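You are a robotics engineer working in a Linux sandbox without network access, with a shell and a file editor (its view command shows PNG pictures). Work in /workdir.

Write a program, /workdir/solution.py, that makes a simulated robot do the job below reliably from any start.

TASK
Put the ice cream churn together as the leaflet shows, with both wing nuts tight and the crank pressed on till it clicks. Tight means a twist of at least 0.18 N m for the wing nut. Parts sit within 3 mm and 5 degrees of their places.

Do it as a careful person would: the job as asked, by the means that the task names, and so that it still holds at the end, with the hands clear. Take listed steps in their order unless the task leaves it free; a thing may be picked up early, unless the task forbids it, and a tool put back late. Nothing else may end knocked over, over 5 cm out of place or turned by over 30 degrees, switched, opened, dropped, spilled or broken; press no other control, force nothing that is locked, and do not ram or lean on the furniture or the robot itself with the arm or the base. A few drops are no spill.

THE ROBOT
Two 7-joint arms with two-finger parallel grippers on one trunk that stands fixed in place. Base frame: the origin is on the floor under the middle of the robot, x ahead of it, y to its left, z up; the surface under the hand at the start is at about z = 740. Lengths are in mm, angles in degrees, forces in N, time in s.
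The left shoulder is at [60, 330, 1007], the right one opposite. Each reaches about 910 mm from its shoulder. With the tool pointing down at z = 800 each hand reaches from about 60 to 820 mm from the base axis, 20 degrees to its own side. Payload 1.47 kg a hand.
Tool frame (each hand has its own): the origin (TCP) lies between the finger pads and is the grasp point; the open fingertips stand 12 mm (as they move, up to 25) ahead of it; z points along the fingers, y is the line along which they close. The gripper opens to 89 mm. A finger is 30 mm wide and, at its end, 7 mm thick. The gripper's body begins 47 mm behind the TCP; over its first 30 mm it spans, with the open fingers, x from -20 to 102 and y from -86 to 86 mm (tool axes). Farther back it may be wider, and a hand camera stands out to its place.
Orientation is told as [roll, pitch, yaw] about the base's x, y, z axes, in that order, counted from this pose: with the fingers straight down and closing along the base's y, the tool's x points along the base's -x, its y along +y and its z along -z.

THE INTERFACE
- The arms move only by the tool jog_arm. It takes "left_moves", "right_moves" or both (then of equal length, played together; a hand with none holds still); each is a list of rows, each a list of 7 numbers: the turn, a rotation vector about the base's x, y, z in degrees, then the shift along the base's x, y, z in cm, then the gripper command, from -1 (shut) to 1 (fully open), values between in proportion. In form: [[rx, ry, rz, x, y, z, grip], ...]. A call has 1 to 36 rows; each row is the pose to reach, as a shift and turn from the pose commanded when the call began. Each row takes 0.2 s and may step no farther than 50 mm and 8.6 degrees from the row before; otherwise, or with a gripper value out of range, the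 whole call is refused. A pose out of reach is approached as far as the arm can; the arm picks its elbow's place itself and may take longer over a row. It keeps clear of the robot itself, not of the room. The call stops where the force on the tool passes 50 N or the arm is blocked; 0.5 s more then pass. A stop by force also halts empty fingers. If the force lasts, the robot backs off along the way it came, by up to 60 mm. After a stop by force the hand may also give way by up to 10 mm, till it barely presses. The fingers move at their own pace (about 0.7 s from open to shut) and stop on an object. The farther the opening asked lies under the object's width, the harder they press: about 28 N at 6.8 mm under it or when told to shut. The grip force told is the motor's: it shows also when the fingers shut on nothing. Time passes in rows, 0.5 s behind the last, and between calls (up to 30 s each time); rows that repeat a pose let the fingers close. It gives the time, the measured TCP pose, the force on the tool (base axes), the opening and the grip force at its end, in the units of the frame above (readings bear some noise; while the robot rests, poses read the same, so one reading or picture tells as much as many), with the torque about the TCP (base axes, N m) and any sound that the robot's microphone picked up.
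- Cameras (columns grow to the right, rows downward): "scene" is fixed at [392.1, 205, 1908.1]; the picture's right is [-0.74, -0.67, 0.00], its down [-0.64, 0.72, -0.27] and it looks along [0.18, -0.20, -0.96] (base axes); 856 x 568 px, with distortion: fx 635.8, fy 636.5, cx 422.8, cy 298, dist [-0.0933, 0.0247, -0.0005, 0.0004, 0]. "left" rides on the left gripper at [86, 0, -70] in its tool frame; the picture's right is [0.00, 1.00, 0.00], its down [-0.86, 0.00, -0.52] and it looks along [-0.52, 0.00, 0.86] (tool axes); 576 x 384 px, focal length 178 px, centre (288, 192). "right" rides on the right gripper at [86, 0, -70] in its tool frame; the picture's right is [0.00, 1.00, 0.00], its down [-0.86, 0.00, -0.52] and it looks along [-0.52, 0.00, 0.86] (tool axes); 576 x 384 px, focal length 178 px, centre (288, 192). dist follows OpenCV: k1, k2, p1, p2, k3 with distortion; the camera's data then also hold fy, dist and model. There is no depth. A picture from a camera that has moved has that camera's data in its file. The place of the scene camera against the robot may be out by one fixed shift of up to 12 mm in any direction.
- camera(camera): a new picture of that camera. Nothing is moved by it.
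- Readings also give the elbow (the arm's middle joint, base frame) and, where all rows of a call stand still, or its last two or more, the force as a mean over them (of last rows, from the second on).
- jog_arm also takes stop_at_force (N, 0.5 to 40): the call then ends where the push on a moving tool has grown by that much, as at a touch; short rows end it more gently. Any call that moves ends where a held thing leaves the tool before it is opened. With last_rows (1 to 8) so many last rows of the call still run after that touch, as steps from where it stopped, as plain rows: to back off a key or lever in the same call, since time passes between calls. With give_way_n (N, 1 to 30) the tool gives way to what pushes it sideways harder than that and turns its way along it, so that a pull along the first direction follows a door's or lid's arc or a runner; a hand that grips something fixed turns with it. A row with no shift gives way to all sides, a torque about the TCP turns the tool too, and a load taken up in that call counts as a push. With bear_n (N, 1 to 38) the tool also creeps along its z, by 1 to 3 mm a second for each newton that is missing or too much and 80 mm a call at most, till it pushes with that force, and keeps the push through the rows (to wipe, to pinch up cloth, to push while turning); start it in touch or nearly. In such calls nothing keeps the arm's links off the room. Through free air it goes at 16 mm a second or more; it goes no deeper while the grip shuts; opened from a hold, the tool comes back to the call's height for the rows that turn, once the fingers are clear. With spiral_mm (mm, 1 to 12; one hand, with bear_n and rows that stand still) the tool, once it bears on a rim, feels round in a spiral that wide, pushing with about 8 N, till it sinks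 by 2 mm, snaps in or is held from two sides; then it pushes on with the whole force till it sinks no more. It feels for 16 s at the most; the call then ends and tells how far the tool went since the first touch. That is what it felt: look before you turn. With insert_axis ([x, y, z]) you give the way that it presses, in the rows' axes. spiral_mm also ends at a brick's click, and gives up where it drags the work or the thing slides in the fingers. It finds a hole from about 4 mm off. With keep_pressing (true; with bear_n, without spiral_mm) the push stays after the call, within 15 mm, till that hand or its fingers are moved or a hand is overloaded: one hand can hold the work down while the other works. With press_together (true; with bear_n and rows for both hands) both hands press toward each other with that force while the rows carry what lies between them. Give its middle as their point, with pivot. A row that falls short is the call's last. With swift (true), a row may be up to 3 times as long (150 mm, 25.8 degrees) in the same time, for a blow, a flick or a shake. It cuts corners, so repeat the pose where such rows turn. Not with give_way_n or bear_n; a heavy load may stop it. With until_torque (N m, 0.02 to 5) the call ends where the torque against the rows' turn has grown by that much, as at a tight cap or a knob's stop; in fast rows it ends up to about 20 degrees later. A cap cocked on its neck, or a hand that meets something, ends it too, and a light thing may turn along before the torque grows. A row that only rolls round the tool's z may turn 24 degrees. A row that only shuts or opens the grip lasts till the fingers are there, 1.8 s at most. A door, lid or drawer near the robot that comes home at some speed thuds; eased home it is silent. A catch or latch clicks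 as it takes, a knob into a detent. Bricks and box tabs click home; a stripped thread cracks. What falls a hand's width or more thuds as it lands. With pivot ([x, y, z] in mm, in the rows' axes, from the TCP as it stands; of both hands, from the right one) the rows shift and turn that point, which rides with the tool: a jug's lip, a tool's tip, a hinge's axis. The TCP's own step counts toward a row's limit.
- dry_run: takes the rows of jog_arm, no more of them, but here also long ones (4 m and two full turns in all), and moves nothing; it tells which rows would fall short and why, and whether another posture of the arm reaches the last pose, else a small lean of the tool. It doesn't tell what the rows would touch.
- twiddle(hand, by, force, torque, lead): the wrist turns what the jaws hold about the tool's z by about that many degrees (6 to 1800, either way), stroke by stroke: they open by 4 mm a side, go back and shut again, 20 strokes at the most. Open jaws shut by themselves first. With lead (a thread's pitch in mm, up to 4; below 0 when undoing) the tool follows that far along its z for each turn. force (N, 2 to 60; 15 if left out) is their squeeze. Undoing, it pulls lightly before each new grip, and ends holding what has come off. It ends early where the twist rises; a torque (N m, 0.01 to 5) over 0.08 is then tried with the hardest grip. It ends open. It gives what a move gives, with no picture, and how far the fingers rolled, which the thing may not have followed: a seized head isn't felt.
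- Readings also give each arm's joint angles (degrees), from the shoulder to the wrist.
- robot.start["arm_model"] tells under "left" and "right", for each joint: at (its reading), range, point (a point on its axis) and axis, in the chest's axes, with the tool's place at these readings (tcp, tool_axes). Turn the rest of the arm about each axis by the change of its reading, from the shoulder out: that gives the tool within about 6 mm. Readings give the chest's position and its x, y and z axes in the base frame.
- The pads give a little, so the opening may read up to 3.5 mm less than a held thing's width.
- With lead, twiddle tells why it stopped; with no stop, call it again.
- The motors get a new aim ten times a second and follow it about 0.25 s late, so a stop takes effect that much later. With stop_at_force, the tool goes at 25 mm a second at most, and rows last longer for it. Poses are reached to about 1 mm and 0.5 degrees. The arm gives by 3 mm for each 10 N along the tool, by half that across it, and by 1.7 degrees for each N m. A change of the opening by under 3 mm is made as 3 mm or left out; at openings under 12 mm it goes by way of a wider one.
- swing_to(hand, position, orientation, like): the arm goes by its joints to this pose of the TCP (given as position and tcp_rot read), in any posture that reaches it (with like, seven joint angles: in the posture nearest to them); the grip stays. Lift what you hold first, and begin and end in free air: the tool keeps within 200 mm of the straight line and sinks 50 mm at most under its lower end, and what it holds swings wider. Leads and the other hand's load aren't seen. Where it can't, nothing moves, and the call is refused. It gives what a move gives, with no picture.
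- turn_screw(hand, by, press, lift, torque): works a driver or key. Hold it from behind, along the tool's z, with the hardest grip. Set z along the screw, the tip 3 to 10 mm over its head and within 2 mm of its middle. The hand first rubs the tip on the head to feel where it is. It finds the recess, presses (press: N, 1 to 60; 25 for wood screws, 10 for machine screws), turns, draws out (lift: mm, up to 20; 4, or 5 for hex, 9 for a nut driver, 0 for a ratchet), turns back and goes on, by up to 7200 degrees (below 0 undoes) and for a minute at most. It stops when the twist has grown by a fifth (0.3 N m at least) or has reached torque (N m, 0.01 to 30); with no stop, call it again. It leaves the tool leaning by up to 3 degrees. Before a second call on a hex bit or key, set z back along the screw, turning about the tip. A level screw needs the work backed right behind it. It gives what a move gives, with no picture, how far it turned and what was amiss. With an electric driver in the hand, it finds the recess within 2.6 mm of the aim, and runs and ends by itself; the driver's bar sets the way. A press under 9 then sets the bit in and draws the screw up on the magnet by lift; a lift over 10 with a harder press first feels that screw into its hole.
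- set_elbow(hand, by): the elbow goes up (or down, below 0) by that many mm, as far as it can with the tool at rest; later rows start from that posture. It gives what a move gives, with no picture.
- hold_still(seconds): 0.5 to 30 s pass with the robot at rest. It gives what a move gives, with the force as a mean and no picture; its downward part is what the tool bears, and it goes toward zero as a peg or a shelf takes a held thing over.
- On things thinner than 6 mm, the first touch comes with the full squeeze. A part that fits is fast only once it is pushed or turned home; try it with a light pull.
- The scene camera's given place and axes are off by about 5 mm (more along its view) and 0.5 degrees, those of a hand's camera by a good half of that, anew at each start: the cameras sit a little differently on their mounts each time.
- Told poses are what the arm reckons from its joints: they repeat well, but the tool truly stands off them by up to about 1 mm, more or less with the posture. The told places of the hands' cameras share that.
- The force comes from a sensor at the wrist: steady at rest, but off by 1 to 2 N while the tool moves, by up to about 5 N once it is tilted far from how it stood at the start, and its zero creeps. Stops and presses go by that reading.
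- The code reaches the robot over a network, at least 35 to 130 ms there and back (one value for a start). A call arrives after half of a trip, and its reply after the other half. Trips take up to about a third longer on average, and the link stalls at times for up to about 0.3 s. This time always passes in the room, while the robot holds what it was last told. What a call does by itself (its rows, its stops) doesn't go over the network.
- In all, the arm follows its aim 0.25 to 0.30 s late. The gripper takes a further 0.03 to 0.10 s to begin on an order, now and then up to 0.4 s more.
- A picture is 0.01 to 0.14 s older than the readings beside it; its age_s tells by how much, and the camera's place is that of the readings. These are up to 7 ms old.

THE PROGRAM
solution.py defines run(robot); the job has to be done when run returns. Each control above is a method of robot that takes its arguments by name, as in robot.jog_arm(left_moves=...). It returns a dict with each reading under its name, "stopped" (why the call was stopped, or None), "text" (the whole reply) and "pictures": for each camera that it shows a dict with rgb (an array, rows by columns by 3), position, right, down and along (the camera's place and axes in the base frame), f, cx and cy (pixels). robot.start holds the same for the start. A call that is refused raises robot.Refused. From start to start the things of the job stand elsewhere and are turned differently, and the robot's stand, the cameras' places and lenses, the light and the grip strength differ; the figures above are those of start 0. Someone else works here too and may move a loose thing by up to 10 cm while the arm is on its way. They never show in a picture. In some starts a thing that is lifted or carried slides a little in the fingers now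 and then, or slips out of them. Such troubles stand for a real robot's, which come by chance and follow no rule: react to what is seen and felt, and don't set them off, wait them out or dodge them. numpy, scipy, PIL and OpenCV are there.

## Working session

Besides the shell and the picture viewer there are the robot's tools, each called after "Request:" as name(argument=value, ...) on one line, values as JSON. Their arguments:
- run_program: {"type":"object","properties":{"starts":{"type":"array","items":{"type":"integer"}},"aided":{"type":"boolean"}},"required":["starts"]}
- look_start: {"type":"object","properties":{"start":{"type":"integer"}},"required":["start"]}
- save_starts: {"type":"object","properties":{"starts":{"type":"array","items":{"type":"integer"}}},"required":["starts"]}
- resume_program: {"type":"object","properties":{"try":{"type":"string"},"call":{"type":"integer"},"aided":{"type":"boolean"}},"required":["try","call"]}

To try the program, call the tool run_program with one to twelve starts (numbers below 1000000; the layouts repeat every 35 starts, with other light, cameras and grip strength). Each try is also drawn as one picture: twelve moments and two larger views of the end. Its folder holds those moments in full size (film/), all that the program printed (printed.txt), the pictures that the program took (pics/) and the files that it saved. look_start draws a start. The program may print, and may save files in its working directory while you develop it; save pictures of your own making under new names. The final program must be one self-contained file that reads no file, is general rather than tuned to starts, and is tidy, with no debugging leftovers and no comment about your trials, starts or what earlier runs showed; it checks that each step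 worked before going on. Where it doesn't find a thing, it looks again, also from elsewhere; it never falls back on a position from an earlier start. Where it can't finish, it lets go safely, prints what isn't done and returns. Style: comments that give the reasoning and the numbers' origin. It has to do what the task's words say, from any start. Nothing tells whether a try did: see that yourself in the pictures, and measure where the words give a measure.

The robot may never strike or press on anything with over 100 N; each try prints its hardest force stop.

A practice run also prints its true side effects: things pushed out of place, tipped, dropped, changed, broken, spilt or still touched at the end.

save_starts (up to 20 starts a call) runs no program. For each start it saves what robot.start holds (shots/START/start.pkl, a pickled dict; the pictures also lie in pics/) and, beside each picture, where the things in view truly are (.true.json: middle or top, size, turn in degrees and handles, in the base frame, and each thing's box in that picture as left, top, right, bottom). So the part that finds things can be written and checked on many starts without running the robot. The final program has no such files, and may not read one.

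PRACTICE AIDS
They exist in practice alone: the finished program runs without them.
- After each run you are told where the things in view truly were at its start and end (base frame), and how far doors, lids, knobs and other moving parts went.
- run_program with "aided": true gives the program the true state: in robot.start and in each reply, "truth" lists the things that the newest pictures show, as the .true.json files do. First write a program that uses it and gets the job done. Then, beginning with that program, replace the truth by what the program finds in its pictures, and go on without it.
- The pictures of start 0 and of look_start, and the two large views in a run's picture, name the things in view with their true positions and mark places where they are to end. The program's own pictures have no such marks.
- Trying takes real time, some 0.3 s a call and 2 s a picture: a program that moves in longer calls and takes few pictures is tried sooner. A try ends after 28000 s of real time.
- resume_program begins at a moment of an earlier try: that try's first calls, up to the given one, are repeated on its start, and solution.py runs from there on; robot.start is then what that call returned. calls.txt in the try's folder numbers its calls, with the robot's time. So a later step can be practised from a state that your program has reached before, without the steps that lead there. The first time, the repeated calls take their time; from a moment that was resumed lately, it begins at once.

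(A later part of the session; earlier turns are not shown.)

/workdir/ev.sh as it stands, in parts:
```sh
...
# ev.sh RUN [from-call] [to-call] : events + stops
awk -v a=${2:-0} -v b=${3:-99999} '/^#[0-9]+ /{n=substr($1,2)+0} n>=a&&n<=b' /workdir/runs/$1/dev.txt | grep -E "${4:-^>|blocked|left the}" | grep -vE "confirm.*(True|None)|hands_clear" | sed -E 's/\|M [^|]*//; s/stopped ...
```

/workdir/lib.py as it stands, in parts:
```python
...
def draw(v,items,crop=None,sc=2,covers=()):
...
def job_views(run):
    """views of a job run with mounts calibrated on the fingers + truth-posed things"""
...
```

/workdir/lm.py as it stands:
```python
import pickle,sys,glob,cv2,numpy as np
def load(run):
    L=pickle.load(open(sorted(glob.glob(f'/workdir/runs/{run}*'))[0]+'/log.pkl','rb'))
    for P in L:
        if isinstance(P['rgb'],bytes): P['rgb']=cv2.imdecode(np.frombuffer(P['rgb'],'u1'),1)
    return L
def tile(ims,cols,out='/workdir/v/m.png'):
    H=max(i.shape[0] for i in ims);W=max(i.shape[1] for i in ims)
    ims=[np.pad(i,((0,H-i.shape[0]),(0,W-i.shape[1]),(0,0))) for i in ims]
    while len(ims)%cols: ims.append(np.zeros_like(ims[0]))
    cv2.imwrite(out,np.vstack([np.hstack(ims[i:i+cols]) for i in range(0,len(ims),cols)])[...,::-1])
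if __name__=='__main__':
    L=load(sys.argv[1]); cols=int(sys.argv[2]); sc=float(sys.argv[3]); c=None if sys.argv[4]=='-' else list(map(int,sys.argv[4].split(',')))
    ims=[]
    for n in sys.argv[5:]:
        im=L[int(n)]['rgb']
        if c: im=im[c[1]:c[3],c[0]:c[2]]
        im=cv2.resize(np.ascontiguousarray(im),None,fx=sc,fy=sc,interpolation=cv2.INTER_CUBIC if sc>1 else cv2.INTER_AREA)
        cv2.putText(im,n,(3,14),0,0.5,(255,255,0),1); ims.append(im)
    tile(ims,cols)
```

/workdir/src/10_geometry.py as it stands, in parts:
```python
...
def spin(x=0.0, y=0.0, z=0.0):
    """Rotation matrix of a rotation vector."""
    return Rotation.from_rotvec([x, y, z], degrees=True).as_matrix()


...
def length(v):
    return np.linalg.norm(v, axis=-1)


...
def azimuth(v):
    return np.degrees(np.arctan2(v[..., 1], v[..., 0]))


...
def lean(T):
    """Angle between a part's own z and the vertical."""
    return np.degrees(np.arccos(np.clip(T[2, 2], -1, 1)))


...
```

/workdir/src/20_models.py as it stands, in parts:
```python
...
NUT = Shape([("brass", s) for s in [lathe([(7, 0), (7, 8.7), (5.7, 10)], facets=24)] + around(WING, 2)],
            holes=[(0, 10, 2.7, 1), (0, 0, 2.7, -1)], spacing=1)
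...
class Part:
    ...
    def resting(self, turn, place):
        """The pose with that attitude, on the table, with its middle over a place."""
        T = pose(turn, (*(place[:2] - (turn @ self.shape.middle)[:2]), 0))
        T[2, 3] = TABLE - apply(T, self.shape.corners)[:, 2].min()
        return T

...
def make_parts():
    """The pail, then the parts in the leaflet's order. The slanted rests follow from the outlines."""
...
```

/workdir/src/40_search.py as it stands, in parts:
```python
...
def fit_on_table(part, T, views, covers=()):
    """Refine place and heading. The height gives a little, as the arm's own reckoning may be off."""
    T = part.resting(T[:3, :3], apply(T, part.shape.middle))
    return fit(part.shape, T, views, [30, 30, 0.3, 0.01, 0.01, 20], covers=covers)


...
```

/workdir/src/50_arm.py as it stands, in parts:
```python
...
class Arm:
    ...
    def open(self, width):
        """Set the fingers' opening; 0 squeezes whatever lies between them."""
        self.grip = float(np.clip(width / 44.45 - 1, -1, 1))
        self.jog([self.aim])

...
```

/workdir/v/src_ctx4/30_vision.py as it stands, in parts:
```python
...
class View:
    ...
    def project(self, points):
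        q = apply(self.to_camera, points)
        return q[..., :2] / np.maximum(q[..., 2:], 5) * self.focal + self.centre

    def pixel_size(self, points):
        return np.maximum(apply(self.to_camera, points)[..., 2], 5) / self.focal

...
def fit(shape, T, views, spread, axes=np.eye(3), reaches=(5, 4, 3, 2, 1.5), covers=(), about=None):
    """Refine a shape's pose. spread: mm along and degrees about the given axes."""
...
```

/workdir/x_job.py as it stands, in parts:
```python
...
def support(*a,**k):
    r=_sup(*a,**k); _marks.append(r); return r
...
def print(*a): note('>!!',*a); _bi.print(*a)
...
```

```bash
cd /workdir; n=$(grep -n "===== crank" runs/024_start7/dev.txt | head -1 | cut -d: -f1); sed -n "$n,\$p" runs/024_start7/dev.txt | grep -vE "confirm.*(True|None)|hands_clear| pic " | sed -E 's/\|M [^|]*//' | cut -c1-210 | head -70
```

```text
> advance ===== crank #504
#506 946 r 17 |p 750.1 -211.1 940.3|a 16.6 20.1 0.0|F 0.3 0.2 0.5|o 21.8|J -13 36 29 82 -20 46 4|  
#509 948 r 6 |p 704.5 -57.8 939.9|a 16.6 20.1 0.0|F 0.2 0.2 0.6|o 21.8|J 4 35 27 82 -24 47 20|  
> find crank False max0.68 last0.00 w(12,)  [2s]
> next_move crank NONE 
> slide_pail -40.0 0.0 0.0
#512 954 r 10 |p 617.9 -199.6 1020.1|a 21.4 20.2 0.0|F 0.1 0.2 0.5|o 21.8|J -22 5 35 110 0 46 -9|  
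#515 956 r 6 |p 560.5 -51.1 1020.3|a 21.4 20.2 -0.1|F 0.4 0.2 0.5|o 21.8|J -10 5 41 110 -9 46 15|  
#517 958 r 1 |p 560.5 -51.0 1020.4|a 21.4 20.2 -0.1|F 0.5 0.2 0.4|o 24.8|J -10 5 41 110 -9 46 15|  
#519 962 r 13 |p 577.4 -100.4 912.0|a 90.8 -0.1 0.2|F 0.4 0.3 0.8|o 24.8|J -14 28 46 98 -22 64 -52|  
#520 964 r 9 {'stop_at_force': 6}|p 577.1 -100.4 879.8|a 90.8 -0.1 0.2|F 0.4 0.3 0.5|o 24.8|J -13 30 44 100 -24 60 -51|  
#521 965 r 1 |p 578.3 -101.3 880.0|a 90.8 -0.1 -0.1|F 3.0 0.3 0.8|o 12.9|J -13 30 44 100 -24 59 -51|  
#522 968 r 11 {'stop_at_force': 20}|p 540.2 -101.6 880.2|a 90.6 -0.1 -0.7|F 6.4 0.2 0.7|o 12.6|J -18 24 48 110 -22 55 -50|  
#523 970 r 1 |p 540.2 -101.6 880.3|a 90.6 -0.1 -0.9|F 0.4 0.2 0.7|o 30.0|J -18 24 48 110 -22 55 -50|  
#524 971 r 3 |p 537.7 -101.1 925.5|a 90.6 0.1 0.0|F 0.5 0.2 0.7|o 30.3|J -20 20 50 107 -17 61 -53|  
#526 974 r 13 |p 582.6 -201.7 1020.2|a 22.6 20.1 -0.1|F 0.2 0.3 0.7|o 30.3|J -32 -3 44 118 8 45 -15|  
#529 976 r 6 |p 521.2 -53.6 1020.5|a 22.6 20.1 -0.2|F 0.4 0.1 0.7|o 30.3|J -23 -4 54 118 0 45 8|  
> advance ===== crank #530
#532 980 r 10 |p 749.9 -212.1 939.8|a 16.6 20.1 -0.1|F 0.2 0.2 0.7|o 30.3|J -19 39 39 82 -28 48 8|  
#535 982 r 6 |p 704.5 -58.5 940.0|a 16.6 20.1 -0.1|F 0.4 0.0 0.9|o 30.3|J -4 38 37 82 -33 49 25|  
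> find crank False max0.64 last0.06 w(12,)  [2s]
> next_move crank r lean90@488,50 c7.7 az-5 t10 r0>az180 t10 px0 d8.9 w24 
#539 987 r 1 |p 704.6 -58.6 940.0|a 16.6 20.1 -0.1|F 0.4 0.0 1.0|o 40.0|J -4 38 37 82 -33 49 25|  
#541 990 r 8 |p 786.1 -145.8 801.7|a -4.3 9.9 0.0|F 0.4 0.1 0.9|o 40.3|J 4 67 26 46 -30 62 30|  
#543 991 r 2 |p 787.6 -147.0 801.6|a -3.4 9.9 0.0|F 0.3 0.1 0.8|o 40.3|J 4 67 26 45 -30 62 29|  
#544 996 r 20 {'stop_at_force': 4}|p 787.7 -147.1 766.5|a -3.4 9.9 0.1|F 0.0 0.2 1.5|o 40.0|J 5 70 25 45 -30 59 29| stopped in row 20 (right hand): FORCE;  
#545 997 r 2 |p 787.7 -147.1 768.6|a -3.3 9.9 0.0|F 0.4 0.2 0.9|o 40.3|J 5 70 25 46 -30 59 29|  
#546 998 r 1 |p 787.8 -147.1 768.6|a -3.4 9.9 0.0|F 0.5 0.1 0.9|o 23.7|J 5 70 25 46 -30 59 29|  
#547 1000 r 3 |p 787.4 -146.6 807.5|a -3.3 9.9 0.0|F 0.4 0.5 0.2|o 23.7|J 5 67 25 45 -29 63 28|  
#548 dry 36 right hand would fall short: row 34.. (row 34: joint 7 at its end (1 is at the shoulder); short by 0.0 mm and 19.0 degrees; another posture of the arm reaches the last pose)
#549 dry 36 right hand would fall short: row 34.. (row 34: joint 7 at its end (1 is at the shoulder); short by 0.0 mm and 20.0 degrees; another posture of the arm reaches the last pose)
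#550 dry 36 right hand would fall short: row 34.. (row 34: joint 7 at its end (1 is at the shoulder); short by 0.0 mm and 19.0 degrees; another posture of the arm reaches the last pose)
#551 dry 36 right hand would fall short: row 34.. (row 34: joint 7 at its end (1 is at the shoulder); short by 2.0 mm and 19.0 degrees; another posture of the arm reaches the last pose)
#553 1005 r 2 |p 785.9 -145.7 798.1|a -4.6 9.9 0.0|F 0.4 0.5 0.2|o 23.7|J 5 67 25 46 -29 62 30|  
> check_hold crank pinch moved -0.0 -0.0 -0.4 turn 0.3 -4.2 0.5 agree 0.68 err -0.2 -0.2 -0.2 t88 y-96 
#555 1006 r 2 |p 785.6 -145.0 782.7|a -4.1 14.1 -0.5|F 0.2 0.5 0.1|o 23.7|J 4 63 23 57 -32 52 34|  
#556 1009 r 11 {'stop_at_force': 3}|p 785.8 -145.5 768.9|a -4.1 14.1 -0.5|F 0.6 0.2 0.8|o 23.7|J 4 65 22 57 -32 51 34| stopped in row 11 (right hand): FORCE;  
#557 1010 r 1 |p 785.8 -145.5 768.8|a -4.1 14.1 -0.5|F 0.4 0.2 0.6|o 42.2|J 4 65 22 57 -32 51 34|  
#558 1012 r 3 |p 780.2 -144.2 814.0|a -4.0 14.1 -0.5|F 0.4 0.3 0.5|o 42.2|J 3 59 23 60 -31 54 34|  
>!! crank: there is no free way
#559 1012 r 1 |p 780.2 -144.2 814.0|a -4.0 14.1 -0.5|F 0.3 0.3 0.5|o 59.9|J 3 59 23 59 -31 54 34|  
#560 1014 r 3 |p 774.7 -144.2 858.4|a -4.1 14.1 -0.5|F 0.2 0.2 0.4|o 59.9|J 3 55 24 60 -29 57 33|  
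#562 1019 r 21 |p 299.3 -480.0 1050.2|a -0.1 0.1 0.2|F 0.6 0.4 0.7|o 59.9|J -32 -39 0 137 0 82 -32|  
> advance ===== crank #562
#564 1023 r 17 |p 750.2 -211.3 940.3|a 16.2 20.1 0.0|F 0.3 0.2 0.2|o 59.9|J -7 34 22 83 -14 45 1|  
#567 1025 r 6 |p 705.1 -57.7 940.6|a 16.2 20.1 0.0|F 0.4 0.5 0.4|o 59.9|J 8 34 20 82 -19 46 18|  
> find crank False max0.64 last0.12 w(12,)  [2s]
> next_move crank r lean90@488,50 c10.6 az-5 t10 r0>az180 t10 px-0 d9.1 w24 
#571 1031 r 1 |p 705.2 -58.1 940.5|a 16.2 20.1 0.0|F 0.4 0.4 0.6|o 40.0|J 8 34 20 82 -19 46 18|  
#573 1035 r 8 |p 786.2 -145.9 801.4|a -4.7 9.9 -0.2|F 0.5 0.3 0.5|o 40.0|J 10 65 11 46 -16 60 26|  
#575 1037 r 2 |p 786.2 -146.0 801.4|a -4.7 9.9 -0.2|F 0.4 0.2 0.5|o 40.0|J 10 65 11 46 -16 60 26|  
#576 1042 r 20 {'stop_at_force': 4}|p 786.6 -146.3 766.4|a -4.7 9.9 -0.2|F 0.2 0.0 1.2|o 40.0|J 10 68 11 46 -16 57 26| stopped in row 20 (right hand): FORCE;  
#577 1043 r 2 |p 786.5 -145.9 768.4|a -4.7 9.9 -0.2|F 0.4 0.2 0.5|o 40.0|J 10 68 11 47 -16 57 26|  
#578 1044 r 1 |p 786.4 -145.9 768.4|a -4.7 9.9 -0.2|F 0.3 0.3 0.5|o 23.7|J 10 68 11 47 -16 57 26|  
#579 1046 r 3 |p 786.1 -146.2 807.9|a -4.7 9.9 -0.2|F 0.6 0.3 -0.1|o 23.7|J 10 65 11 46 -15 61 26|  
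#580 dry 36 right hand would fall short: row 34.. (row 34: joint 7 at its end (1 is at the shoulder); short by 0.0 mm and 19.0 degrees; another posture of the arm reaches the last pose)
#581 dry 36 right hand would fall short: row 34.. (row 34: joint 7 at its end (1 is at the shoulder); short by 0.0 mm and 19.0 degrees; another posture of the arm reaches the last pose)
#582 dry 36 right hand would fall short: row 33.. (row 33: joint 7 at its end (1 is at the shoulder); short by 1.0 mm and 20.0 degrees; another posture of the arm reaches the last pose)
#583 dry 36 right hand would fall short: row 33.. (row 33: joint 7 at its end (1 is at the shoulder); short by 2.0 mm and 23.0 degrees; another posture of the arm reaches the last pose)
#585 1053 r 2 |p 786.2 -146.7 798.0|a -4.8 9.9 -0.3|F 0.5 0.3 -0.4|o 23.7|J 10 65 11 47 -16 60 26|  
> check_hold crank pinch moved -0.4 -0.2 0.4 turn 0.4 -1.2 0.2 agree 0.71 err -0.9 -0.1 -0.7 t88 y-95 
#587 1054 r 2 |p 786.1 -147.4 783.8|a -4.8 11.2 -0.4|F 0.3 0.1 -0.2|o 23.7|J 10 65 10 51 -16 55 27|  
#588 1057 r 11 {'stop_at_force': 3}|p 786.4 -146.7 768.4|a -4.8 11.2 -0.4|F 1.0 0.2 0.9|o 23.7|J 10 66 10 50 -16 54 27| stopped in row 11 (right hand): FORCE;  
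#589 1058 r 1 |p 786.4 -146.7 768.3|a -4.8 11.2 -0.4|F 0.6 0.2 0.7|o 42.2|J 10 66 10 50 -16 54 27|  
#590 1060 r 3 |p 781.8 -146.2 812.6|a -4.8 11.2 -0.3|F 0.5 0.2 0.6|o 42.2|J 10 61 10 53 -16 57 27|  
>!! crank: there is no free way
#591 1061 r 1 |p 781.8 -146.2 812.7|a -4.8 11.2 -0.3|F 0.5 0.2 0.6|o 59.9|J 10 61 10 53 -16 57 27|  
#592 1062 r 3 |p 777.6 -145.6 858.6|a -4.8 11.2 -0.3|F 0.6 0.2 0.7|o 59.9|J 10 57 11 53 -15 61 26|  
#594 1067 r 21 |p 299.5 -480.0 1049.5|a 0.3 0.1 0.3|F 0.7 0.4 0.6|o 59.9|J -18 -40 -10 137 -6 82 -25|  
> advance ===== crank #594
```

```bash
cd /workdir; show(){ grep -vE "confirm.*(True|None)|hands_clear| pic " runs/$1/dev.txt | sed -E 's/\|M [^|]*//' | grep -B$3 -A$4 -m$5 "$2" | cut -c1-230; echo ------; }; show 024_start1 "bridge: the arm fell" 14 0 1;  show 024_start1 "no free way" 16 0 1; show 024_start5 "did not close" 10 4 1; show 024_start15 "did not close" 9 3 1
```

```text
> check_hold bridge pinch moved -0.2 -0.1 0.6 turn -1.0 0.0 0.2 agree 0.85 err -0.5 -0.3 0.8 t2 y-89 
#190 310 r 2 |p 657.1 -100.4 936.1|a 0.9 -0.2 0.6|F 0.4 -0.6 -4.3|o 54.1|J 6 38 23 72 -14 73 27|  
#191 311 r 2 |p 657.0 -100.6 931.3|a 0.9 -0.4 1.1|F 0.5 -0.5 -4.3|o 54.1|J 5 38 23 72 -14 72 27|  
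#192 313 r 13 {'stop_at_force': 7}|p 657.2 -100.9 922.5|a 1.1 -0.4 0.5|F 0.0 -0.3 -3.0|o 54.1|J 6 38 23 73 -14 72 27| stopped in row 8 (right hand): FORCE;  
#193 318 r 24 {'stop_at_force': 15}|p 656.7 -99.5 917.5|a 1.1 0.0 -1.9|F 0.0 0.4 -2.1|o 54.1|J 7 39 22 73 -16 72 29| stopped in row 23 (right hand): FORCE;  
#194 319 r 2 |p 657.8 -100.6 921.1|a 1.0 -0.0 0.2|F -0.6 -0.8 2.2|o 54.1|J 6 38 22 73 -14 71 28|  
#195 320 r 2 |p 658.0 -100.5 920.3|a 1.0 -0.4 -0.2|F 0.9 -1.2 5.1|o 54.1|J 6 39 22 72 -14 72 28|  
#197 325 r 18 |p 690.0 -385.7 795.1|a 0.1 -0.7 2.4|F 0.5 -0.6 -4.3|o 54.1|J -17 44 16 83 -10 55 0|  
#199 326 r 2 |p 692.3 -388.0 801.6|a -0.4 -0.5 1.0|F 0.6 -0.5 -4.3|o 54.1|J -16 44 15 83 -11 56 1|  
> check_hold bridge pinch moved -0.0 -0.1 0.2 turn -0.5 0.9 0.2 agree 0.88 err -0.2 0.3 1.2 t1 y-91 
#201 327 r 2 |p 692.9 -387.6 787.0|a 0.1 -1.5 1.3|F 0.2 -0.3 -4.5|o 54.1|J -16 46 15 81 -12 56 1|  
#202 330 r 11 {'stop_at_force': 3}|p 693.3 -387.7 772.1|a 0.1 -1.5 1.2|F 0.4 -0.6 -2.6|o 54.1|J -16 48 14 81 -12 54 1| stopped in row 11 (right hand): FORCE;  
#203 331 r 1 |p 693.0 -387.9 772.4|a 0.1 -1.5 1.2|F 0.5 -0.7 -0.1|o 71.5|J -16 48 14 81 -12 54 1|  
#204 332 r 3 |p 694.0 -388.2 817.1|a 0.1 -1.4 1.2|F 0.3 -0.6 -0.3|o 71.5|J -16 44 15 80 -11 59 0|  
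>!! bridge: the arm fell short
------
#251 394 r 2 |p 611.2 -430.8 766.0|a -113.0 -0.0 0.0|F 0.4 -0.6 0.1|o 49.7|J -22 34 13 106 -11 41 110|  
#252 395 r 1 |p 611.2 -430.8 766.1|a -113.0 -0.0 0.0|F 0.4 -0.6 0.2|o 34.1|J -22 34 13 106 -11 41 110|  
#253 396 r 3 |p 611.0 -431.1 806.3|a -113.0 -0.0 0.0|F 0.6 -0.7 0.0|o 34.1|J -22 29 13 106 -9 46 109|  
#255 402 r 22 |p 638.9 -293.9 934.9|a -12.9 71.0 0.3|F 0.4 -0.4 0.1|o 34.1|J 3 7 6 132 -144 35 156|  
#256 403 r 8 |p 638.4 -229.5 952.0|a 7.2 85.3 -0.2|F 0.4 0.2 0.1|o 34.1|J -3 8 14 138 -175 52 175|  {'right hand out of reach, approached as far as the arm can': 'row 6 (row 6: joint 5, 7 at its end (1 is at the shoulder); short b
#257 dry 4 right hand would fall short: row 1.. (row 1: joint 5.. at its end (1 is at the shoulder); short by 10.0 mm and 4.0 degrees; another posture of the arm reaches the last pose)
#258 dry 4 right hand would fall short: row 1.. (row 1: joint 5.. at its end (1 is at the shoulder); short by 10.0 mm and 4.0 degrees; another posture of the arm reaches the last pose)
#259 dry 4 right hand would fall short: row 1.. (row 1: joint 5.. at its end (1 is at the shoulder); short by 10.0 mm and 4.0 degrees; another posture of the arm reaches the last pose)
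#260 dry 4 right hand would fall short: row 1.. (row 1: joint 5.. at its end (1 is at the shoulder); short by 10.0 mm and 4.0 degrees; another posture of the arm reaches the last pose)
#262 410 r 22 |p 618.5 -400.4 829.2|a -89.8 16.4 0.2|F 0.7 -0.2 -0.2|o 34.1|J -13 27 13 105 -29 51 107|  
#263 411 r 6 |p 609.2 -432.0 796.2|a -113.0 -0.3 0.2|F 0.6 -0.5 -0.1|o 34.1|J -24 30 14 107 -10 44 109|  
> check_hold right wing nut pinch moved 1.2 -0.2 0.1 turn 0.1 -4.1 -0.4 agree 0.60 err -0.2 -1.8 1.4 t86 y-23 
#265 412 r 2 |p 610.4 -430.4 780.4|a -113.5 4.1 0.2|F 0.6 -0.6 -0.2|o 34.1|J -21 32 13 106 -16 45 115|  
#266 415 r 11 {'stop_at_force': 3}|p 610.4 -430.5 768.8|a -113.5 4.1 0.2|F 0.7 -0.6 0.3|o 34.1|J -20 34 12 106 -16 43 116| stopped in row 9 (right hand): FORCE;  
#267 416 r 1 |p 610.4 -430.5 768.7|a -113.5 4.1 0.2|F 0.6 -0.5 0.0|o 51.5|J -20 34 12 106 -16 43 116|  
#268 417 r 3 |p 611.1 -429.0 813.8|a -113.5 4.1 0.2|F 0.7 -0.4 -0.1|o 51.5|J -21 29 13 105 -14 48 114|  
>!! right wing nut: there is no free way
------
#335 560 r 12 |p 471.0 -239.3 940.0|a 23.2 19.8 0.1|F 0.9 0.0 0.1|o 39.1|J -11 -21 22 147 21 34 -28|  
#338 562 r 6 |p 407.0 -92.0 940.1|a 23.3 19.7 0.0|F 0.7 0.1 -0.1|o 39.1|J -6 -26 41 147 22 34 -4|  
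> find left wing nut False max0.62 last0.18 w(12,)  [2s]
> next_move left wing nut r M c3.4 az-1 t-0 r0>az15 t90 px-3 d6.3 w34 
#342 567 r 1 |p 407.3 -92.3 940.2|a 23.3 19.7 0.1|F 0.7 -0.2 0.1|o 49.9|J -6 -26 41 147 22 34 -4|  
#344 570 r 13 |p 510.6 -134.4 793.9|a -1.6 -0.2 0.0|F 0.9 -0.2 0.0|o 49.9|J -22 28 46 122 -30 42 46|  
#346 571 r 2 |p 509.0 -134.8 793.6|a -6.9 -0.2 0.0|F 1.0 0.0 0.1|o 49.9|J -21 27 45 122 -29 42 51|  
#347 575 r 18 {'stop_at_force': 4}|p 509.1 -134.8 762.7|a -6.8 -0.2 0.0|F 0.9 -0.2 0.4|o 49.9|J -17 31 41 122 -33 38 53| stopped in row 18 (right hand): FORCE;  
#348 576 r 2 |p 509.1 -134.8 764.8|a -6.8 -0.2 0.0|F 0.9 -0.2 0.2|o 49.9|J -18 30 42 122 -32 38 53|  
#349 577 r 1 |p 510.6 -130.6 772.6|a -6.6 0.1 0.6|F -1.8 3.0 13.4|o 14.5|J -18 30 42 122 -32 39 52|  
>!! left wing nut: the fingers did not close on it
#350 579 r 1 |p 510.6 -130.6 772.6|a -6.6 0.1 0.6|F 1.0 0.1 0.2|o 32.0|J -18 30 42 122 -32 39 52|  
#351 580 r 3 |p 509.0 -135.6 810.6|a -7.1 -0.2 0.0|F 0.8 0.0 0.2|o 32.0|J -21 24 46 122 -26 43 49|  
#352 581 r 2 |p 510.8 -130.9 817.2|a -6.6 0.1 0.6|F 0.7 0.0 0.1|o 32.0|J -22 24 47 122 -25 44 48|  
#354 585 r 16 |p 299.4 -480.7 1049.9|a 0.3 0.1 0.0|F 0.8 -0.1 0.1|o 32.0|J -42 -39 7 137 4 82 -37|  
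------
> next_move left wing nut l M c4.5 az4 t-0 r0>az-43 t90 px0 d6.3 w34 
#463 772 r 14 |p 299.8 -480.3 1050.5|a -0.2 -0.0 0.1|F 0.0 0.5 0.6|o 51.1|J 7 -45 -27 136 -18 86 -11|  
#466 775 l 1 |p 300.2 479.8 1050.1|a -0.3 0.1 0.0|F 0.3 0.1 -0.1|o 48.8|J -33 -39 1 137 1 82 -33|  
#468 780 l 22 |p 471.3 -104.9 804.9|a -19.6 -8.7 0.0|F 0.2 0.2 -0.4|o 48.8|J 17 49 40 83 -27 67 42|  
#469 782 l 6 |p 493.5 -95.2 794.1|a 3.9 0.1 0.0|F 0.5 0.1 -0.1|o 48.8|J 17 44 35 92 -30 54 66|  
#471 784 l 3 |p 494.2 -95.4 794.1|a -5.0 0.1 0.1|F 0.1 0.0 -0.1|o 48.8|J 16 45 36 91 -31 54 58|  
#472 788 l 18 {'stop_at_force': 4}|p 494.3 -95.5 763.2|a -5.0 0.1 0.0|F 0.2 0.3 0.5|o 48.8|J 17 48 34 92 -32 51 59| stopped in row 18 (left hand): FORCE;  
#473 789 l 2 |p 494.2 -95.5 765.1|a -5.0 0.2 0.1|F 0.1 0.1 0.0|o 48.8|J 17 47 35 92 -32 51 59|  
#474 790 l 1 |p 496.7 -98.0 775.1|a -5.0 0.6 -0.1|F 0.1 0.4 11.6|o 17.2|J 17 47 35 91 -32 52 58|  
>!! left wing nut: the fingers did not close on it
#475 792 l 1 |p 496.7 -97.8 775.1|a -4.9 0.5 -0.1|F 0.3 0.1 -0.4|o 35.2|J 17 46 35 91 -32 52 58|  
#476 793 l 3 |p 493.9 -95.1 810.6|a -4.9 -0.0 0.0|F 0.3 0.0 -0.4|o 35.2|J 16 43 36 91 -29 56 57|  
#477 794 l 2 |p 496.5 -97.9 820.0|a -4.9 0.5 -0.1|F 0.2 0.1 -0.2|o 35.2|J 16 42 37 90 -29 57 57|  
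------
```

```bash
cd /workdir; for s in 15 5; do n=$(grep -n "===== crank" runs/024_start$s/dev.txt | head -1 | cut -d: -f1); sed -n "$n,\$p" runs/024_start$s/dev.txt | grep -E "^>|left the" | grep -vE "confirm.*(True|None)|hands_clear|w\(12" | sed -E 's/\|M [^|]*//; s/\|F.*left the tool.*/ LOST/' | cut -c1-150; echo; done
```

```text
> look_for ===== crank #122
> find crank True max0.80 last0.00 w(250,) (766.5 46.7 751.9) yaw83 lean90.0 err 0.2 1.8 -0.1 t88 y83 [3s]
> next_move bridge r M c2.2 az9 t15 r0>az0 t15 px0 d7.0 w54 
> check_hold bridge pinch moved -0.8 0.0 1.1 turn 0.2 0.9 0.3 agree 0.78 err -0.4 -0.7 -1.1 t0 y90 
> check_hold bridge pinch moved 0.1 0.0 -0.0 turn 0.0 -0.0 -0.1 agree 0.77 err 0.4 -0.8 -1.0 t1 y90 
> find_off_table bridge True n6 (655.5 50.4 875.3) yaw-90 lean0.5 0.75 err 0.3 -0.6 -1.7 t0 y90 
> misfit bridge 0.60 local (0.3 0.1 -1.7) yaw-0 lean0.5 err 0.3 -0.6 -1.7 t0 y90 
> advance ===== right wing nut #154
> next_move right wing nut r M c7.2 az-144 t-0 r0>az28 t90 px-0 d6.4 w34 
> check_hold right wing nut pinch moved 0.5 0.3 -0.0 turn -0.1 -0.5 0.2 agree 0.46 err 0.5 -0.3 0.9 t2 y118 
> check_hold right wing nut pinch moved 0.6 0.3 0.2 turn -0.3 -2.0 0.4 agree 0.45 err 0.1 -0.6 0.6 t2 y118 
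> find_off_table right wing nut True n6 (654.3 -46.9 890.7) yaw-64 lean1.3 0.59 err 0.0 0.1 -0.1 t0 y119 
> misfit right wing nut 0.46 local (-0.8 -0.5 -0.4) yaw26 lean1.3 err 0.0 0.1 -0.1 t0 y119 
> tighten ===== right wing nut #188
> advance ===== left wing nut #264
> next_move left wing nut r lean90@511,-54 c4.0 az10 t45 r0>az-0 t45 px-10 d4.2 w34 
> check_hold left wing nut pinch moved 0.3 -0.1 0.6 turn 0.2 -1.1 -0.1 agree 0.72 err 1.1 -0.2 -0.4 t90 y88 
> advance ===== left wing nut #292
> next_move left wing nut l M c4.3 az1 t-0 r0>az-16 t90 px0 d6.3 w34 
#314 571 l 22 |p 605.3 204.0 956.1|a -13.4 81.2 0.0 LOST
>!! left wing nut: it slipped out of the fingers
> advance ===== left wing nut #319
> look_for ===== left wing nut #319
> find left wing nut True max0.70 last0.37 w(250,) (701.1 132.8 750.6) yaw10 lean113.0 err -0.1 0.7 0.2 t113 y10 [2s]
> next_move left wing nut NONE 
> slide_pail -37.6 -13.7 0.0
> advance ===== left wing nut #352
> next_move left wing nut NONE 
> slide_pail -40.0 0.0 0.0
> advance ===== left wing nut #379
> next_move left wing nut l lean90@478,-96 c6.4 az-79 t25 r0>az1 t48 px-10 d2.3 w34 
> check_hold left wing nut pinch moved 0.1 0.0 1.2 turn -0.0 -4.5 -0.1 agree 0.81 err 0.8 0.1 -1.0 t90 y90 
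> advance ===== left wing nut #407
> next_move left wing nut r lean90@478,-96 c5.0 az-1 t15 r-0>az-1 t38 px-7 d2.0 w34 
> check_hold left wing nut pinch moved -0.2 -0.0 0.5 turn 0.0 -2.4 -0.3 agree 0.65 err 0.8 -0.2 -0.1 t90 y94 
> advance ===== left wing nut #431
> next_move left wing nut r lean90@478,-96 c3.8 az5 t35 r0>az-0 t35 px-10 d4.3 w34 
> check_hold left wing nut pinch moved -3.8 0.1 2.6 turn 0.2 0.7 -0.8 agree 0.72 err -0.6 -0.1 -4.3 t90 y93 
> advance ===== left wing nut #455
> next_move left wing nut l M c4.5 az4 t-0 r0>az-43 t90 px0 d6.3 w34 
>!! left wing nut: the fingers did not close on it
> advance ===== left wing nut #480
> confirm left wing nut False max0.21 last0.21 d 0.0 0.0 0.0 err -9.8 4.1 1.0 t113 y122 
> look_for ===== left wing nut #486
> find left wing nut True max0.57 last0.19 w(250,) (489.5 -104.5 747.0) yaw122 lean90.0 err -1.0 0.4 1.0 t113 y122 [2s]
> next_move left wing nut r lean90@475,-96 c3.8 az33 t40 r0>az-0 t40 px-10 d4.3 w34 
> check_hold left wing nut pinch moved 0.1 -0.3 0.1 turn 0.3 -2.1 -0.4 agree 0.62 err 1.4 0.2 0.5 t114 y97 
> advance ===== left wing nut #516
> next_move left wing nut r lean90@544,-157 c6.0 az3 t-5 r0>az3 t18 px-3 d2.5 w34 
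> check_hold left wing nut pinch moved -1.5 -0.2 1.9 turn 0.2 -1.3 0.0 agree 0.64 err 0.3 -0.3 -1.6 t90 y91 
> advance ===== left wing nut #540
> next_move left wing nut r M c3.4 az-0 t-0 r0>az2 t90 px0 d6.4 w34 
> check_hold left wing nut pinch moved -3.2 -0.3 1.9 turn 0.0 2.4 0.2 agree 0.42 err 1.8 0.6 -1.1 t0 y109 
> check_hold left wing nut pinch moved 0.6 -0.8 0.4 turn 0.4 -2.4 -0.3 agree 0.38 err 2.5 1.0 -1.6 t3 y109 
>!! left wing nut: it slipped out of the fingers
> advance ===== left wing nut #572
> look_for ===== left wing nut #572
> find_off_table left wing nut True n6 (577.3 142.2 890.1) yaw-17 lean0.1 0.67 0.70 err 0.3 0.2 -0.8 t0 y163 
> misfit left wing nut 0.53 local (0.6 -0.1 -1.4) yaw71 lean0.1 err 0.3 0.2 -0.8 t0 y163 
> tighten ===== left wing nut #578
> advance ===== crank #655
> next_move crank l lean90@491,-178 c5.5 az-7 t25 r0>az-45 t25 px-10 d7.0 w24 [2s]
> check_hold crank pinch moved -1.0 -0.0 1.0 turn -1.1 0.5 0.4 agree 0.74 err 0.9 1.5 -0.9 t88 y45 
> advance ===== crank #678
> next_move crank r lean0@490,-105 c5.3 az-45 t-25 r0>az95 t65 px3 d7.1 w24 
> check_hold crank pinch moved -1.1 0.1 1.7 turn -0.8 2.0 1.4 agree 0.62 err -1.9 0.1 -0.7 t2 y-176 
> advance ===== crank #708
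> next_move crank l M c4.1 az-84 t-5 r-0>az2 t-5 px-0 d7.0 w24 [2s]
> confirm crank False max0.00 last0.00 d 0.0 0.0 0.0 err -62.4 -44.8 0.1 t0 y176 
>!! crank: it has been moved
> advance ===== crank #727
> look_for ===== crank #727
> find crank True max0.62 last0.21 w(250,) (552.8 -64.3 740.0) yaw176 lean0.0 err -0.1 -0.0 -0.0 t0 y176 [3s]
> next_move crank r lean0@482,-165 c5.6 az163 t-35 r0>az-12 t-35 px-3 d13.0 w24 [15s]
#752 1273 r 22 |p 518.8 -207.0 826.6|a 25.2 -32.9 -0.3 LOST
>!! crank: it slipped out of the fingers
> advance ===== crank #756
> look_for ===== crank #756
> find crank False max0.46 last0.06 w(250,)  [3s]
> find crank False max0.48 last0.41 w(250,)  [5s]
> find_off_table crank True n10 (510.5 -303.4 749.9) yaw77 lean88.4 0.51 0.71 0.66 0.67 err 0.1 0.8 -2.1 t88 y77 
> next_move crank r lean0@490,-113 c5.0 az-12 t-25 r0>az88 t63 px3 d6.7 w24 
#787 1343 r 22 |p 523.9 -220.2 807.6|a 11.9 -2.6 0.0 LOST
>!! crank: it slipped out of the fingers
> advance ===== crank #791
> look_for ===== crank #791
> find crank True max0.58 last0.18 w(250,) (502.9 -270.9 752.0) yaw60 lean90.0 err -0.0 0.8 -0.0 t88 y60 [3s]
> next_move crank r lean0@493,-108 c5.0 az-30 t-25 r0>az90 t65 px3 d7.0 w24 
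> check_hold crank pinch moved -1.2 0.1 2.1 turn -1.2 3.0 1.4 agree 0.63 err -0.4 0.1 -0.6 t2 y178 
> advance ===== crank #826
> next_move crank l M c4.0 az-90 t5 r0>az2 t5 px-3 d7.0 w24 
#846 1431 l 22 |p 493.7 -104.9 859.5|a -84.0 7.2 -0.3 LOST
>!! crank: it slipped out of the fingers
> advance ===== crank #850
> look_for ===== crank #850
> find crank True max0.62 last0.16 w(250,) (559.9 -90.8 751.8) yaw178 lean90.0 err -0.2 0.4 -0.2 t88 y178 [3s]
> next_move crank r lean90@488,-178 c7.5 az87 t55 r0>az-45 t55 px-10 d10.0 w24 [5s]
> check_hold crank pinch moved -0.8 0.0 -0.1 turn -0.7 -0.5 0.6 agree 0.60 err 1.6 -0.1 -1.1 t88 y44 
> advance ===== crank #882
> next_move crank r lean0@490,-105 c5.2 az-45 t-25 r0>az95 t65 px3 d7.6 w24 
> check_hold crank pinch moved -0.9 0.0 2.0 turn -1.1 2.3 1.3 agree 0.59 err -1.2 0.5 -0.2 t2 y-177 
> advance ===== crank #910
> next_move crank l M c4.1 az-85 t-0 r0>az2 t-0 px-3 d7.0 w24 [3s]
> check_hold crank pinch moved -0.2 0.4 -0.7 turn 0.3 0.6 -0.3 agree 0.80 err -1.1 -0.8 0.4 t0 y-87 
> check_hold crank pinch moved 0.2 0.0 -0.2 turn 0.2 -0.0 0.2 agree 0.83 err -0.3 -0.3 0.8 t1 y-88 
> find_off_table crank True n12 (579.9 45.8 906.2) yaw-87 lean0.9 0.74 err -1.4 -0.8 -0.3 t0 y-87 
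> misfit crank 0.60 local (0.8 -1.3 -0.9) yaw1 lean0.9 err -1.4 -0.8 -0.3 t0 y-87 
> slide_pail 70.0 8.7 -0.0
>!! The churn is put together.

> advance ===== crank #512
> next_move crank r lean0@489,-125 c4.4 az114 t60 r0>az-6 t-30 px-7 d9.3 w24 
#533 910 r 22 |p 427.1 -141.9 801.7|a 61.1 34.9 0.1 LOST
>!! crank: it slipped out of the fingers
> advance ===== crank #537
> look_for ===== crank #537
> find crank True max0.62 last0.17 w(250,) (381.8 -83.9 752.0) yaw-50 lean90.0 err -1.8 -0.6 -0.0 t88 y-49 
> next_move crank l lean0@536,248 c5.4 az39 t60 r0>az19 t-30 px-10 d13.0 w24 
#565 950 l 19 |p 452.8 19.8 833.5|a 39.8 18.7 -0.1 LOST
>!! crank: it slipped out of the fingers
> advance ===== crank #570
> look_for ===== crank #570
> find crank True max0.84 last0.22 w(250,) (390.3 4.9 740.0) yaw-62 lean0.0 err 0.4 -0.3 0.0 t0 y-62 [2s]
> next_move crank r M c3.8 az29 t5 r0>az1 t5 px0 d7.0 w24 [3s]
> check_hold crank pinch moved -0.5 0.3 -0.1 turn 0.2 -0.3 0.8 agree 0.56 err -0.9 -1.2 -0.0 t0 y-89 
> check_hold crank pinch moved 0.3 0.2 -0.1 turn 0.2 0.3 0.5 agree 0.57 err -0.4 -1.2 -0.2 t1 y-89 
> find_off_table crank True n12 (605.8 -2.4 905.8) yaw-87 lean1.5 0.70 err -0.9 -1.0 -0.7 t0 y-88 
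> misfit crank 0.63 local (0.6 -0.7 -1.0) yaw2 lean1.5 err -0.9 -1.0 -0.7 t0 y-88 
>!! The churn is put together.
```

```bash
cd /workdir; cat > t15.py <<'E'
from lib import *
import sys
ims=[]
for run,call in (('024_start5',345),('024_start15',470),('024_start5',None)):
    L,V,th=job_views(run)
    if call is None:
        ls=open(f'runs/{run}/dev.txt').read().split('\n'); k=[i for i,l in enumerate(ls) if 'M c7.4' in l][0]
        call=int([l for l in ls[k:] if ' pic ' in l][0].split()[0][1:])
    i=[k for k,P in enumerate(L) if P['call']==call][0]
    ts=[t for t in L[i]['truth'] if t['name']=='wing nut' and t['centre'][2]<800]; t=min(ts,key=lambda t:length(t['centre']-V[i].tool[:3,3])); print(t)
    nut=make_parts()[5]
    for vs in ([V[i-2],V[i-1]],[V[i]],V[i-2:i+1]):
        out=[]
        for r in nut.rests[:4]:
            T=nut.resting(spin(z=t['yaw'])@r,np.array(t['centre'],float)); T=fit_on_table(nut,T,vs); out.append('%.2f y%.0f'%(support(NUT,T,vs),azimuth(T[:3,0])))
        T=nut.resting(spin(z=t['yaw'])@nut.rests[0],np.array(t['centre'],float))
        T=fit(NUT,T,vs,[30,30,.3,12,12,20]); out.append('free %.2f y%.0f roll%.0f lean%.0f'%(support(NUT,T,vs),azimuth(T[:3,0]),np.degrees(np.arcsin(T[2,0])),lean(T)))
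        print(out)
    for v in V[i-2:i+1]:
        c=v.project(np.array(t['centre'],float)); h=int(26/v.pixel_size(np.array(t['centre'],float))); crop=(*(c-h),*(c+h))
        ims.append(cv2.resize(draw(v,[],crop,6),(260,260)))
tile(ims,3)
E
OMP_NUM_THREADS=1 timeout 600 python3 t15.py
```

```text
{'name': 'wing nut', 'centre': [504.0, -135.0, 747.0], 'size': [34.0, 14.0, 22.0], 'yaw': 90.0, 'tilt': 90, 'foot_top_z': [735.0, 759.0]}
['0.61 y89', '0.44 y91', '0.61 y88', '0.53 y94', 'free 0.62 y88 roll-16 lean94']
['0.41 y93', '0.38 y86', '0.66 y91', '0.45 y95', 'free 0.63 y91 roll-14 lean93']
['0.61 y89', '0.45 y89', '0.61 y90', '0.52 y93', 'free 0.61 y89 roll-16 lean92']
{'name': 'wing nut', 'centre': [490.0, -96.0, 747.0], 'size': [34.0, 14.0, 22.0], 'yaw': 93.0, 'tilt': 90, 'foot_top_z': [735.0, 759.0]}
['0.67 y94', '0.53 y94', '0.68 y94', '0.53 y96', 'free 0.66 y93 roll-15 lean86']
['0.64 y90', '0.49 y90', '0.79 y93', '0.67 y82', 'free 0.78 y92 roll-17 lean88']
['0.67 y93', '0.52 y93', '0.75 y93', '0.56 y97', 'free 0.73 y93 roll-18 lean90']
{'name': 'wing nut', 'centre': [574.0, 192.0, 747.0], 'size': [34.0, 14.0, 22.0], 'yaw': 92.0, 'tilt': 90, 'foot_top_z': [735.0, 759.0]}
['0.70 y92', '0.73 y92', '0.59 y92', '0.63 y92', 'free 0.73 y92 roll17 lean94']
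['0.59 y97', '0.68 y92', '0.47 y94', '0.50 y88', 'free 0.67 y92 roll16 lean89']
['0.70 y91', '0.75 y92', '0.57 y93', '0.62 y91', 'free 0.74 y92 roll17 lean94']
```

View /workdir/v/m.png

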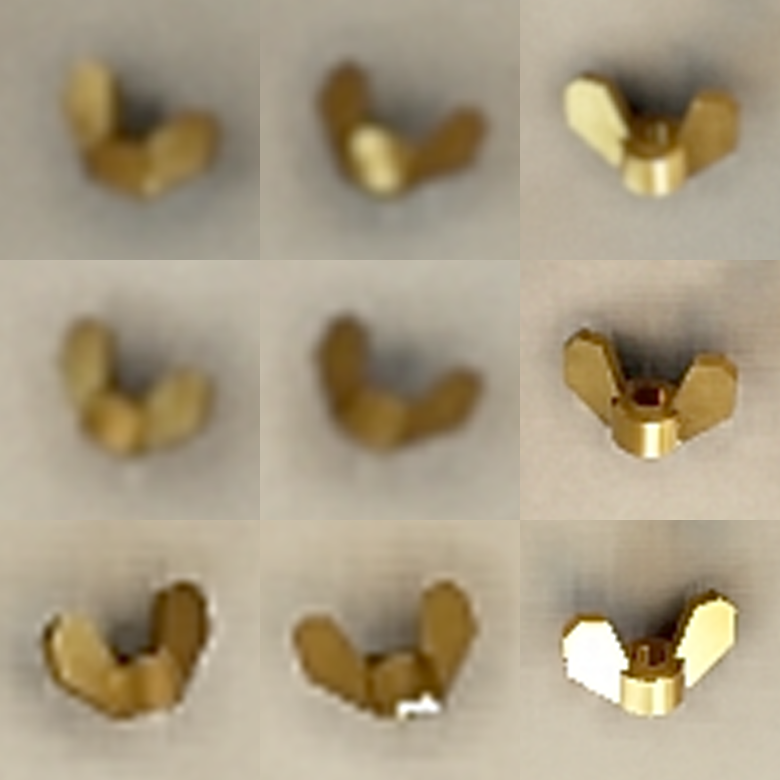

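```bash
cd /workdir; cat ed.py t8.py t13.py; head -c 1500 layouts.txt; grep -h "out of reach" runs/024_*/dev.txt | wc -l; grep -h -A3 -m1 "out of reach" runs/024_start1/calls.txt | cut -c1-600
```

```text
def sub(f,a,b):
    f='/workdir/'+f; s=open(f).read(); assert s.count(a)==1,(f,a,s.count(a)); open(f,'w').write(s.replace(a,b))
def between(f,a,b,new):
    f='/workdir/'+f; s=open(f).read(); i=s.index(a); j=s.index(b,i) if b else len(s); open(f,'w').write(s[:i]+new+s[j:])
M,VI,SE,RO,AR,PL,JO=['src/'+n+'.py' for n in ('20_models','30_vision','40_search','45_room','50_arm','60_plan','70_job')]
from lib import *
import time,pickle,sys
from multiprocessing import Pool
class R: start=pickle.load(open('shots/0/start.pkl','rb'))
def desc(m):
    if not m: return 'NONE'
    a,b=angles_of(m.pick),angles_of(m.put); h=apply(inverse(m.put)@m.target,m.pinch.centre)
    return '%s %s c%.1f az%.0f t%.0f>az%.0f t%.0f px%.0f d%.1f w%d%s'%(m.arm.side[0],'M' if m.mounts else 'lean%.0f@%.0f,%.0f'%(lean(m.target),*m.target[:2,3]),m.cost,a[0],a[1],b[0],b[1],h[0],tip_ahead(m.pinch.width)-h[2],m.pinch.width,'')
def setup(s):
    L,V,T=survey_of(f'020_start{s}'); room=Room(); room.map_table(V[:6]); used=[]
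    T.sort(key=lambda t:t['centre'][1])
    for p in room.things:
        for t in T:
            if SHAPES.get(t['name']) is p.shape and t not in used and p.pose is None: room.place(p,true_pose(t)); used.append(t)
    return room,[Arm(R,s) for s in('left','right')]
def one(s):
    cv2.setNumThreads(1)
    room,arms=setup(s); out=[]
    if not room.pail.seen: return 'no pail'
    for p in room.parts:
        if p.pose is None: continue
        for k in range(4):
            t0=time.time(); m=Planner(room,arms,p).next_move(p.pose); out.append(f'{p.name[:6]} {p.middle[:2].round()} {time.time()-t0:.0f}s {desc(m)}')
            if not m: break
            p.pose=m.target
            if m.mounts: break
        room.join(p,room.pail.pose@p.seat)
    return f'{s}: '+'\n    '.join(out)
if __name__=='__main__':
    for r in Pool(2).imap(one,[int(a) for a in sys.argv[1:]]): print(r)
# planner + router on all layouts (no dry run)
from t10 import *
Arm.reaches=lambda s,p:len(p)
def one(s):
    cv2.setNumThreads(1)
    room,arms=synth(s); out=[]; tot=time.time(); tr=[]
    if room is None: return f'{s} no pail'
    job=Job(R); job.room=room; job.arms=arms; job.park=lambda a:None
    for a in arms: a.aim=a.home; a.wound=0
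    for p in room.parts:
        if p.pose is None: out.append('?'+p.name[:5]); continue
        seq=[]; n0=sum(len(a.failed) for a in arms); t0=time.time()
        for k in range(4):
            m=job.plan(p); seq.append(m)
            if not m and k<2:
                room.place(room.pail,shifted(room.pail.pose,(-40,0,0))); continue
            if not m: break
            p.pose=m.target
            if m.mounts: break
        n=sum(len(a.failed) for a in arms)-n0; tr.append(round(time.time()-t0))
        if n or None in seq or max(m.cost for m in seq)>LIM or len(seq)>(3 if p.name=='crank' else 2 if p.shape is NUT else 1): out.append(f'{p.name[:5]} f{n}: '+' ; '.join(map(desc,seq)))
        room.join(p,room.pail.pose@p.seat)
    return f'{s} {room.pail.pose[:2,3].round()} {tr} '+'\n      '.join(out)
if __name__=='__main__':
    for r in Pool(2).imap(one,[int(a) for a in sys.argv[1:]] or range(35)): print(r,flush=True)
0 [446.2, 672.6, 1006.3] [575.1, -332.8, 1030.0] [0.0, -0.1, 1007.0] [ 392.1  205.  1908.1] (568, 856, 3) 635.8
     can lid [579.0, 209.0, 752.0] [82.0, 82.0, 25.0] 76.0 0 [740.0, 765.0] {}
     crank [689.0, -212.0, 752.0] [86.0, 24.0, 44.0] 106.0 88 [738.0, 766.0] {}
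     cream can [753.0, 233.0, 792.0] [72.0, 72.0, 105.0] -37.0 0 [740.0, 845.0] {}
     dasher [591.0, 313.0, 809.0] [62.0, 62.0, 138.0] 73.0 0 [740.0, 878.0] {}
     gear bridge [478.0, -16.0, 761.0] [224.0, 54.0, 42.0] 69.0 0 [740.0, 782.0] {}
     ice cream pail [655.0, 0.0, 816.0] [224.0, 164.0, 152.0] -90.0 0 [740.0, 891.0] {}
     wing nut [680.0, -325.0, 747.0] [34.0, 14.0, 22.0] -80.0 90 [740.0, 754.0] {}
     wing nut [826.0, -259.0, 747.0] [34.0, 14.0, 22.0] 85.0 90 [740.0, 754.0] {}
1 [456.0, 79.4, 1030.8] [378.3, -266.3, 1123.5] [0.2, -0.1, 1007.0] [ 418.7 -190.1 1806. ] (568, 856, 3) 588.5
     can lid [482.0, -165.0, 752.0] [82.0, 82.0, 25.0] 3.0 0 [740.0, 765.0] {}
     crank [592.0, -262.0, 752.0] [86.0, 24.0, 44.0] -18.0 88 [738.0, 766.0] {}
     cream can [736.0, 109.0, 792.0] [72.0, 72.0, 105.0] 33.0 0 [740.0, 845.0] {}
     dasher [505.0, 118.0, 809.0] [62.0, 62.0, 138.0] 49.0 0 [740.0, 878.0] {}
     gear bridge [692.0, -387.0, 761.0] [224.0, 54.0, 42.0] -90.0 0 [740.0, 782.0] {}
     ice cream pail [655.0, -100.0, 816.0] [224.0, 164.0, 152.0] -90.0 0 [740.0, 891.0] {}
     wing nut [461.0, -1.0, 747.0] [34.0, 14.0, 22.0] -6.0 90 [740.0, 754.0] {}
     wing nut [612.0, -428.0, 747.0] [34.02
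```

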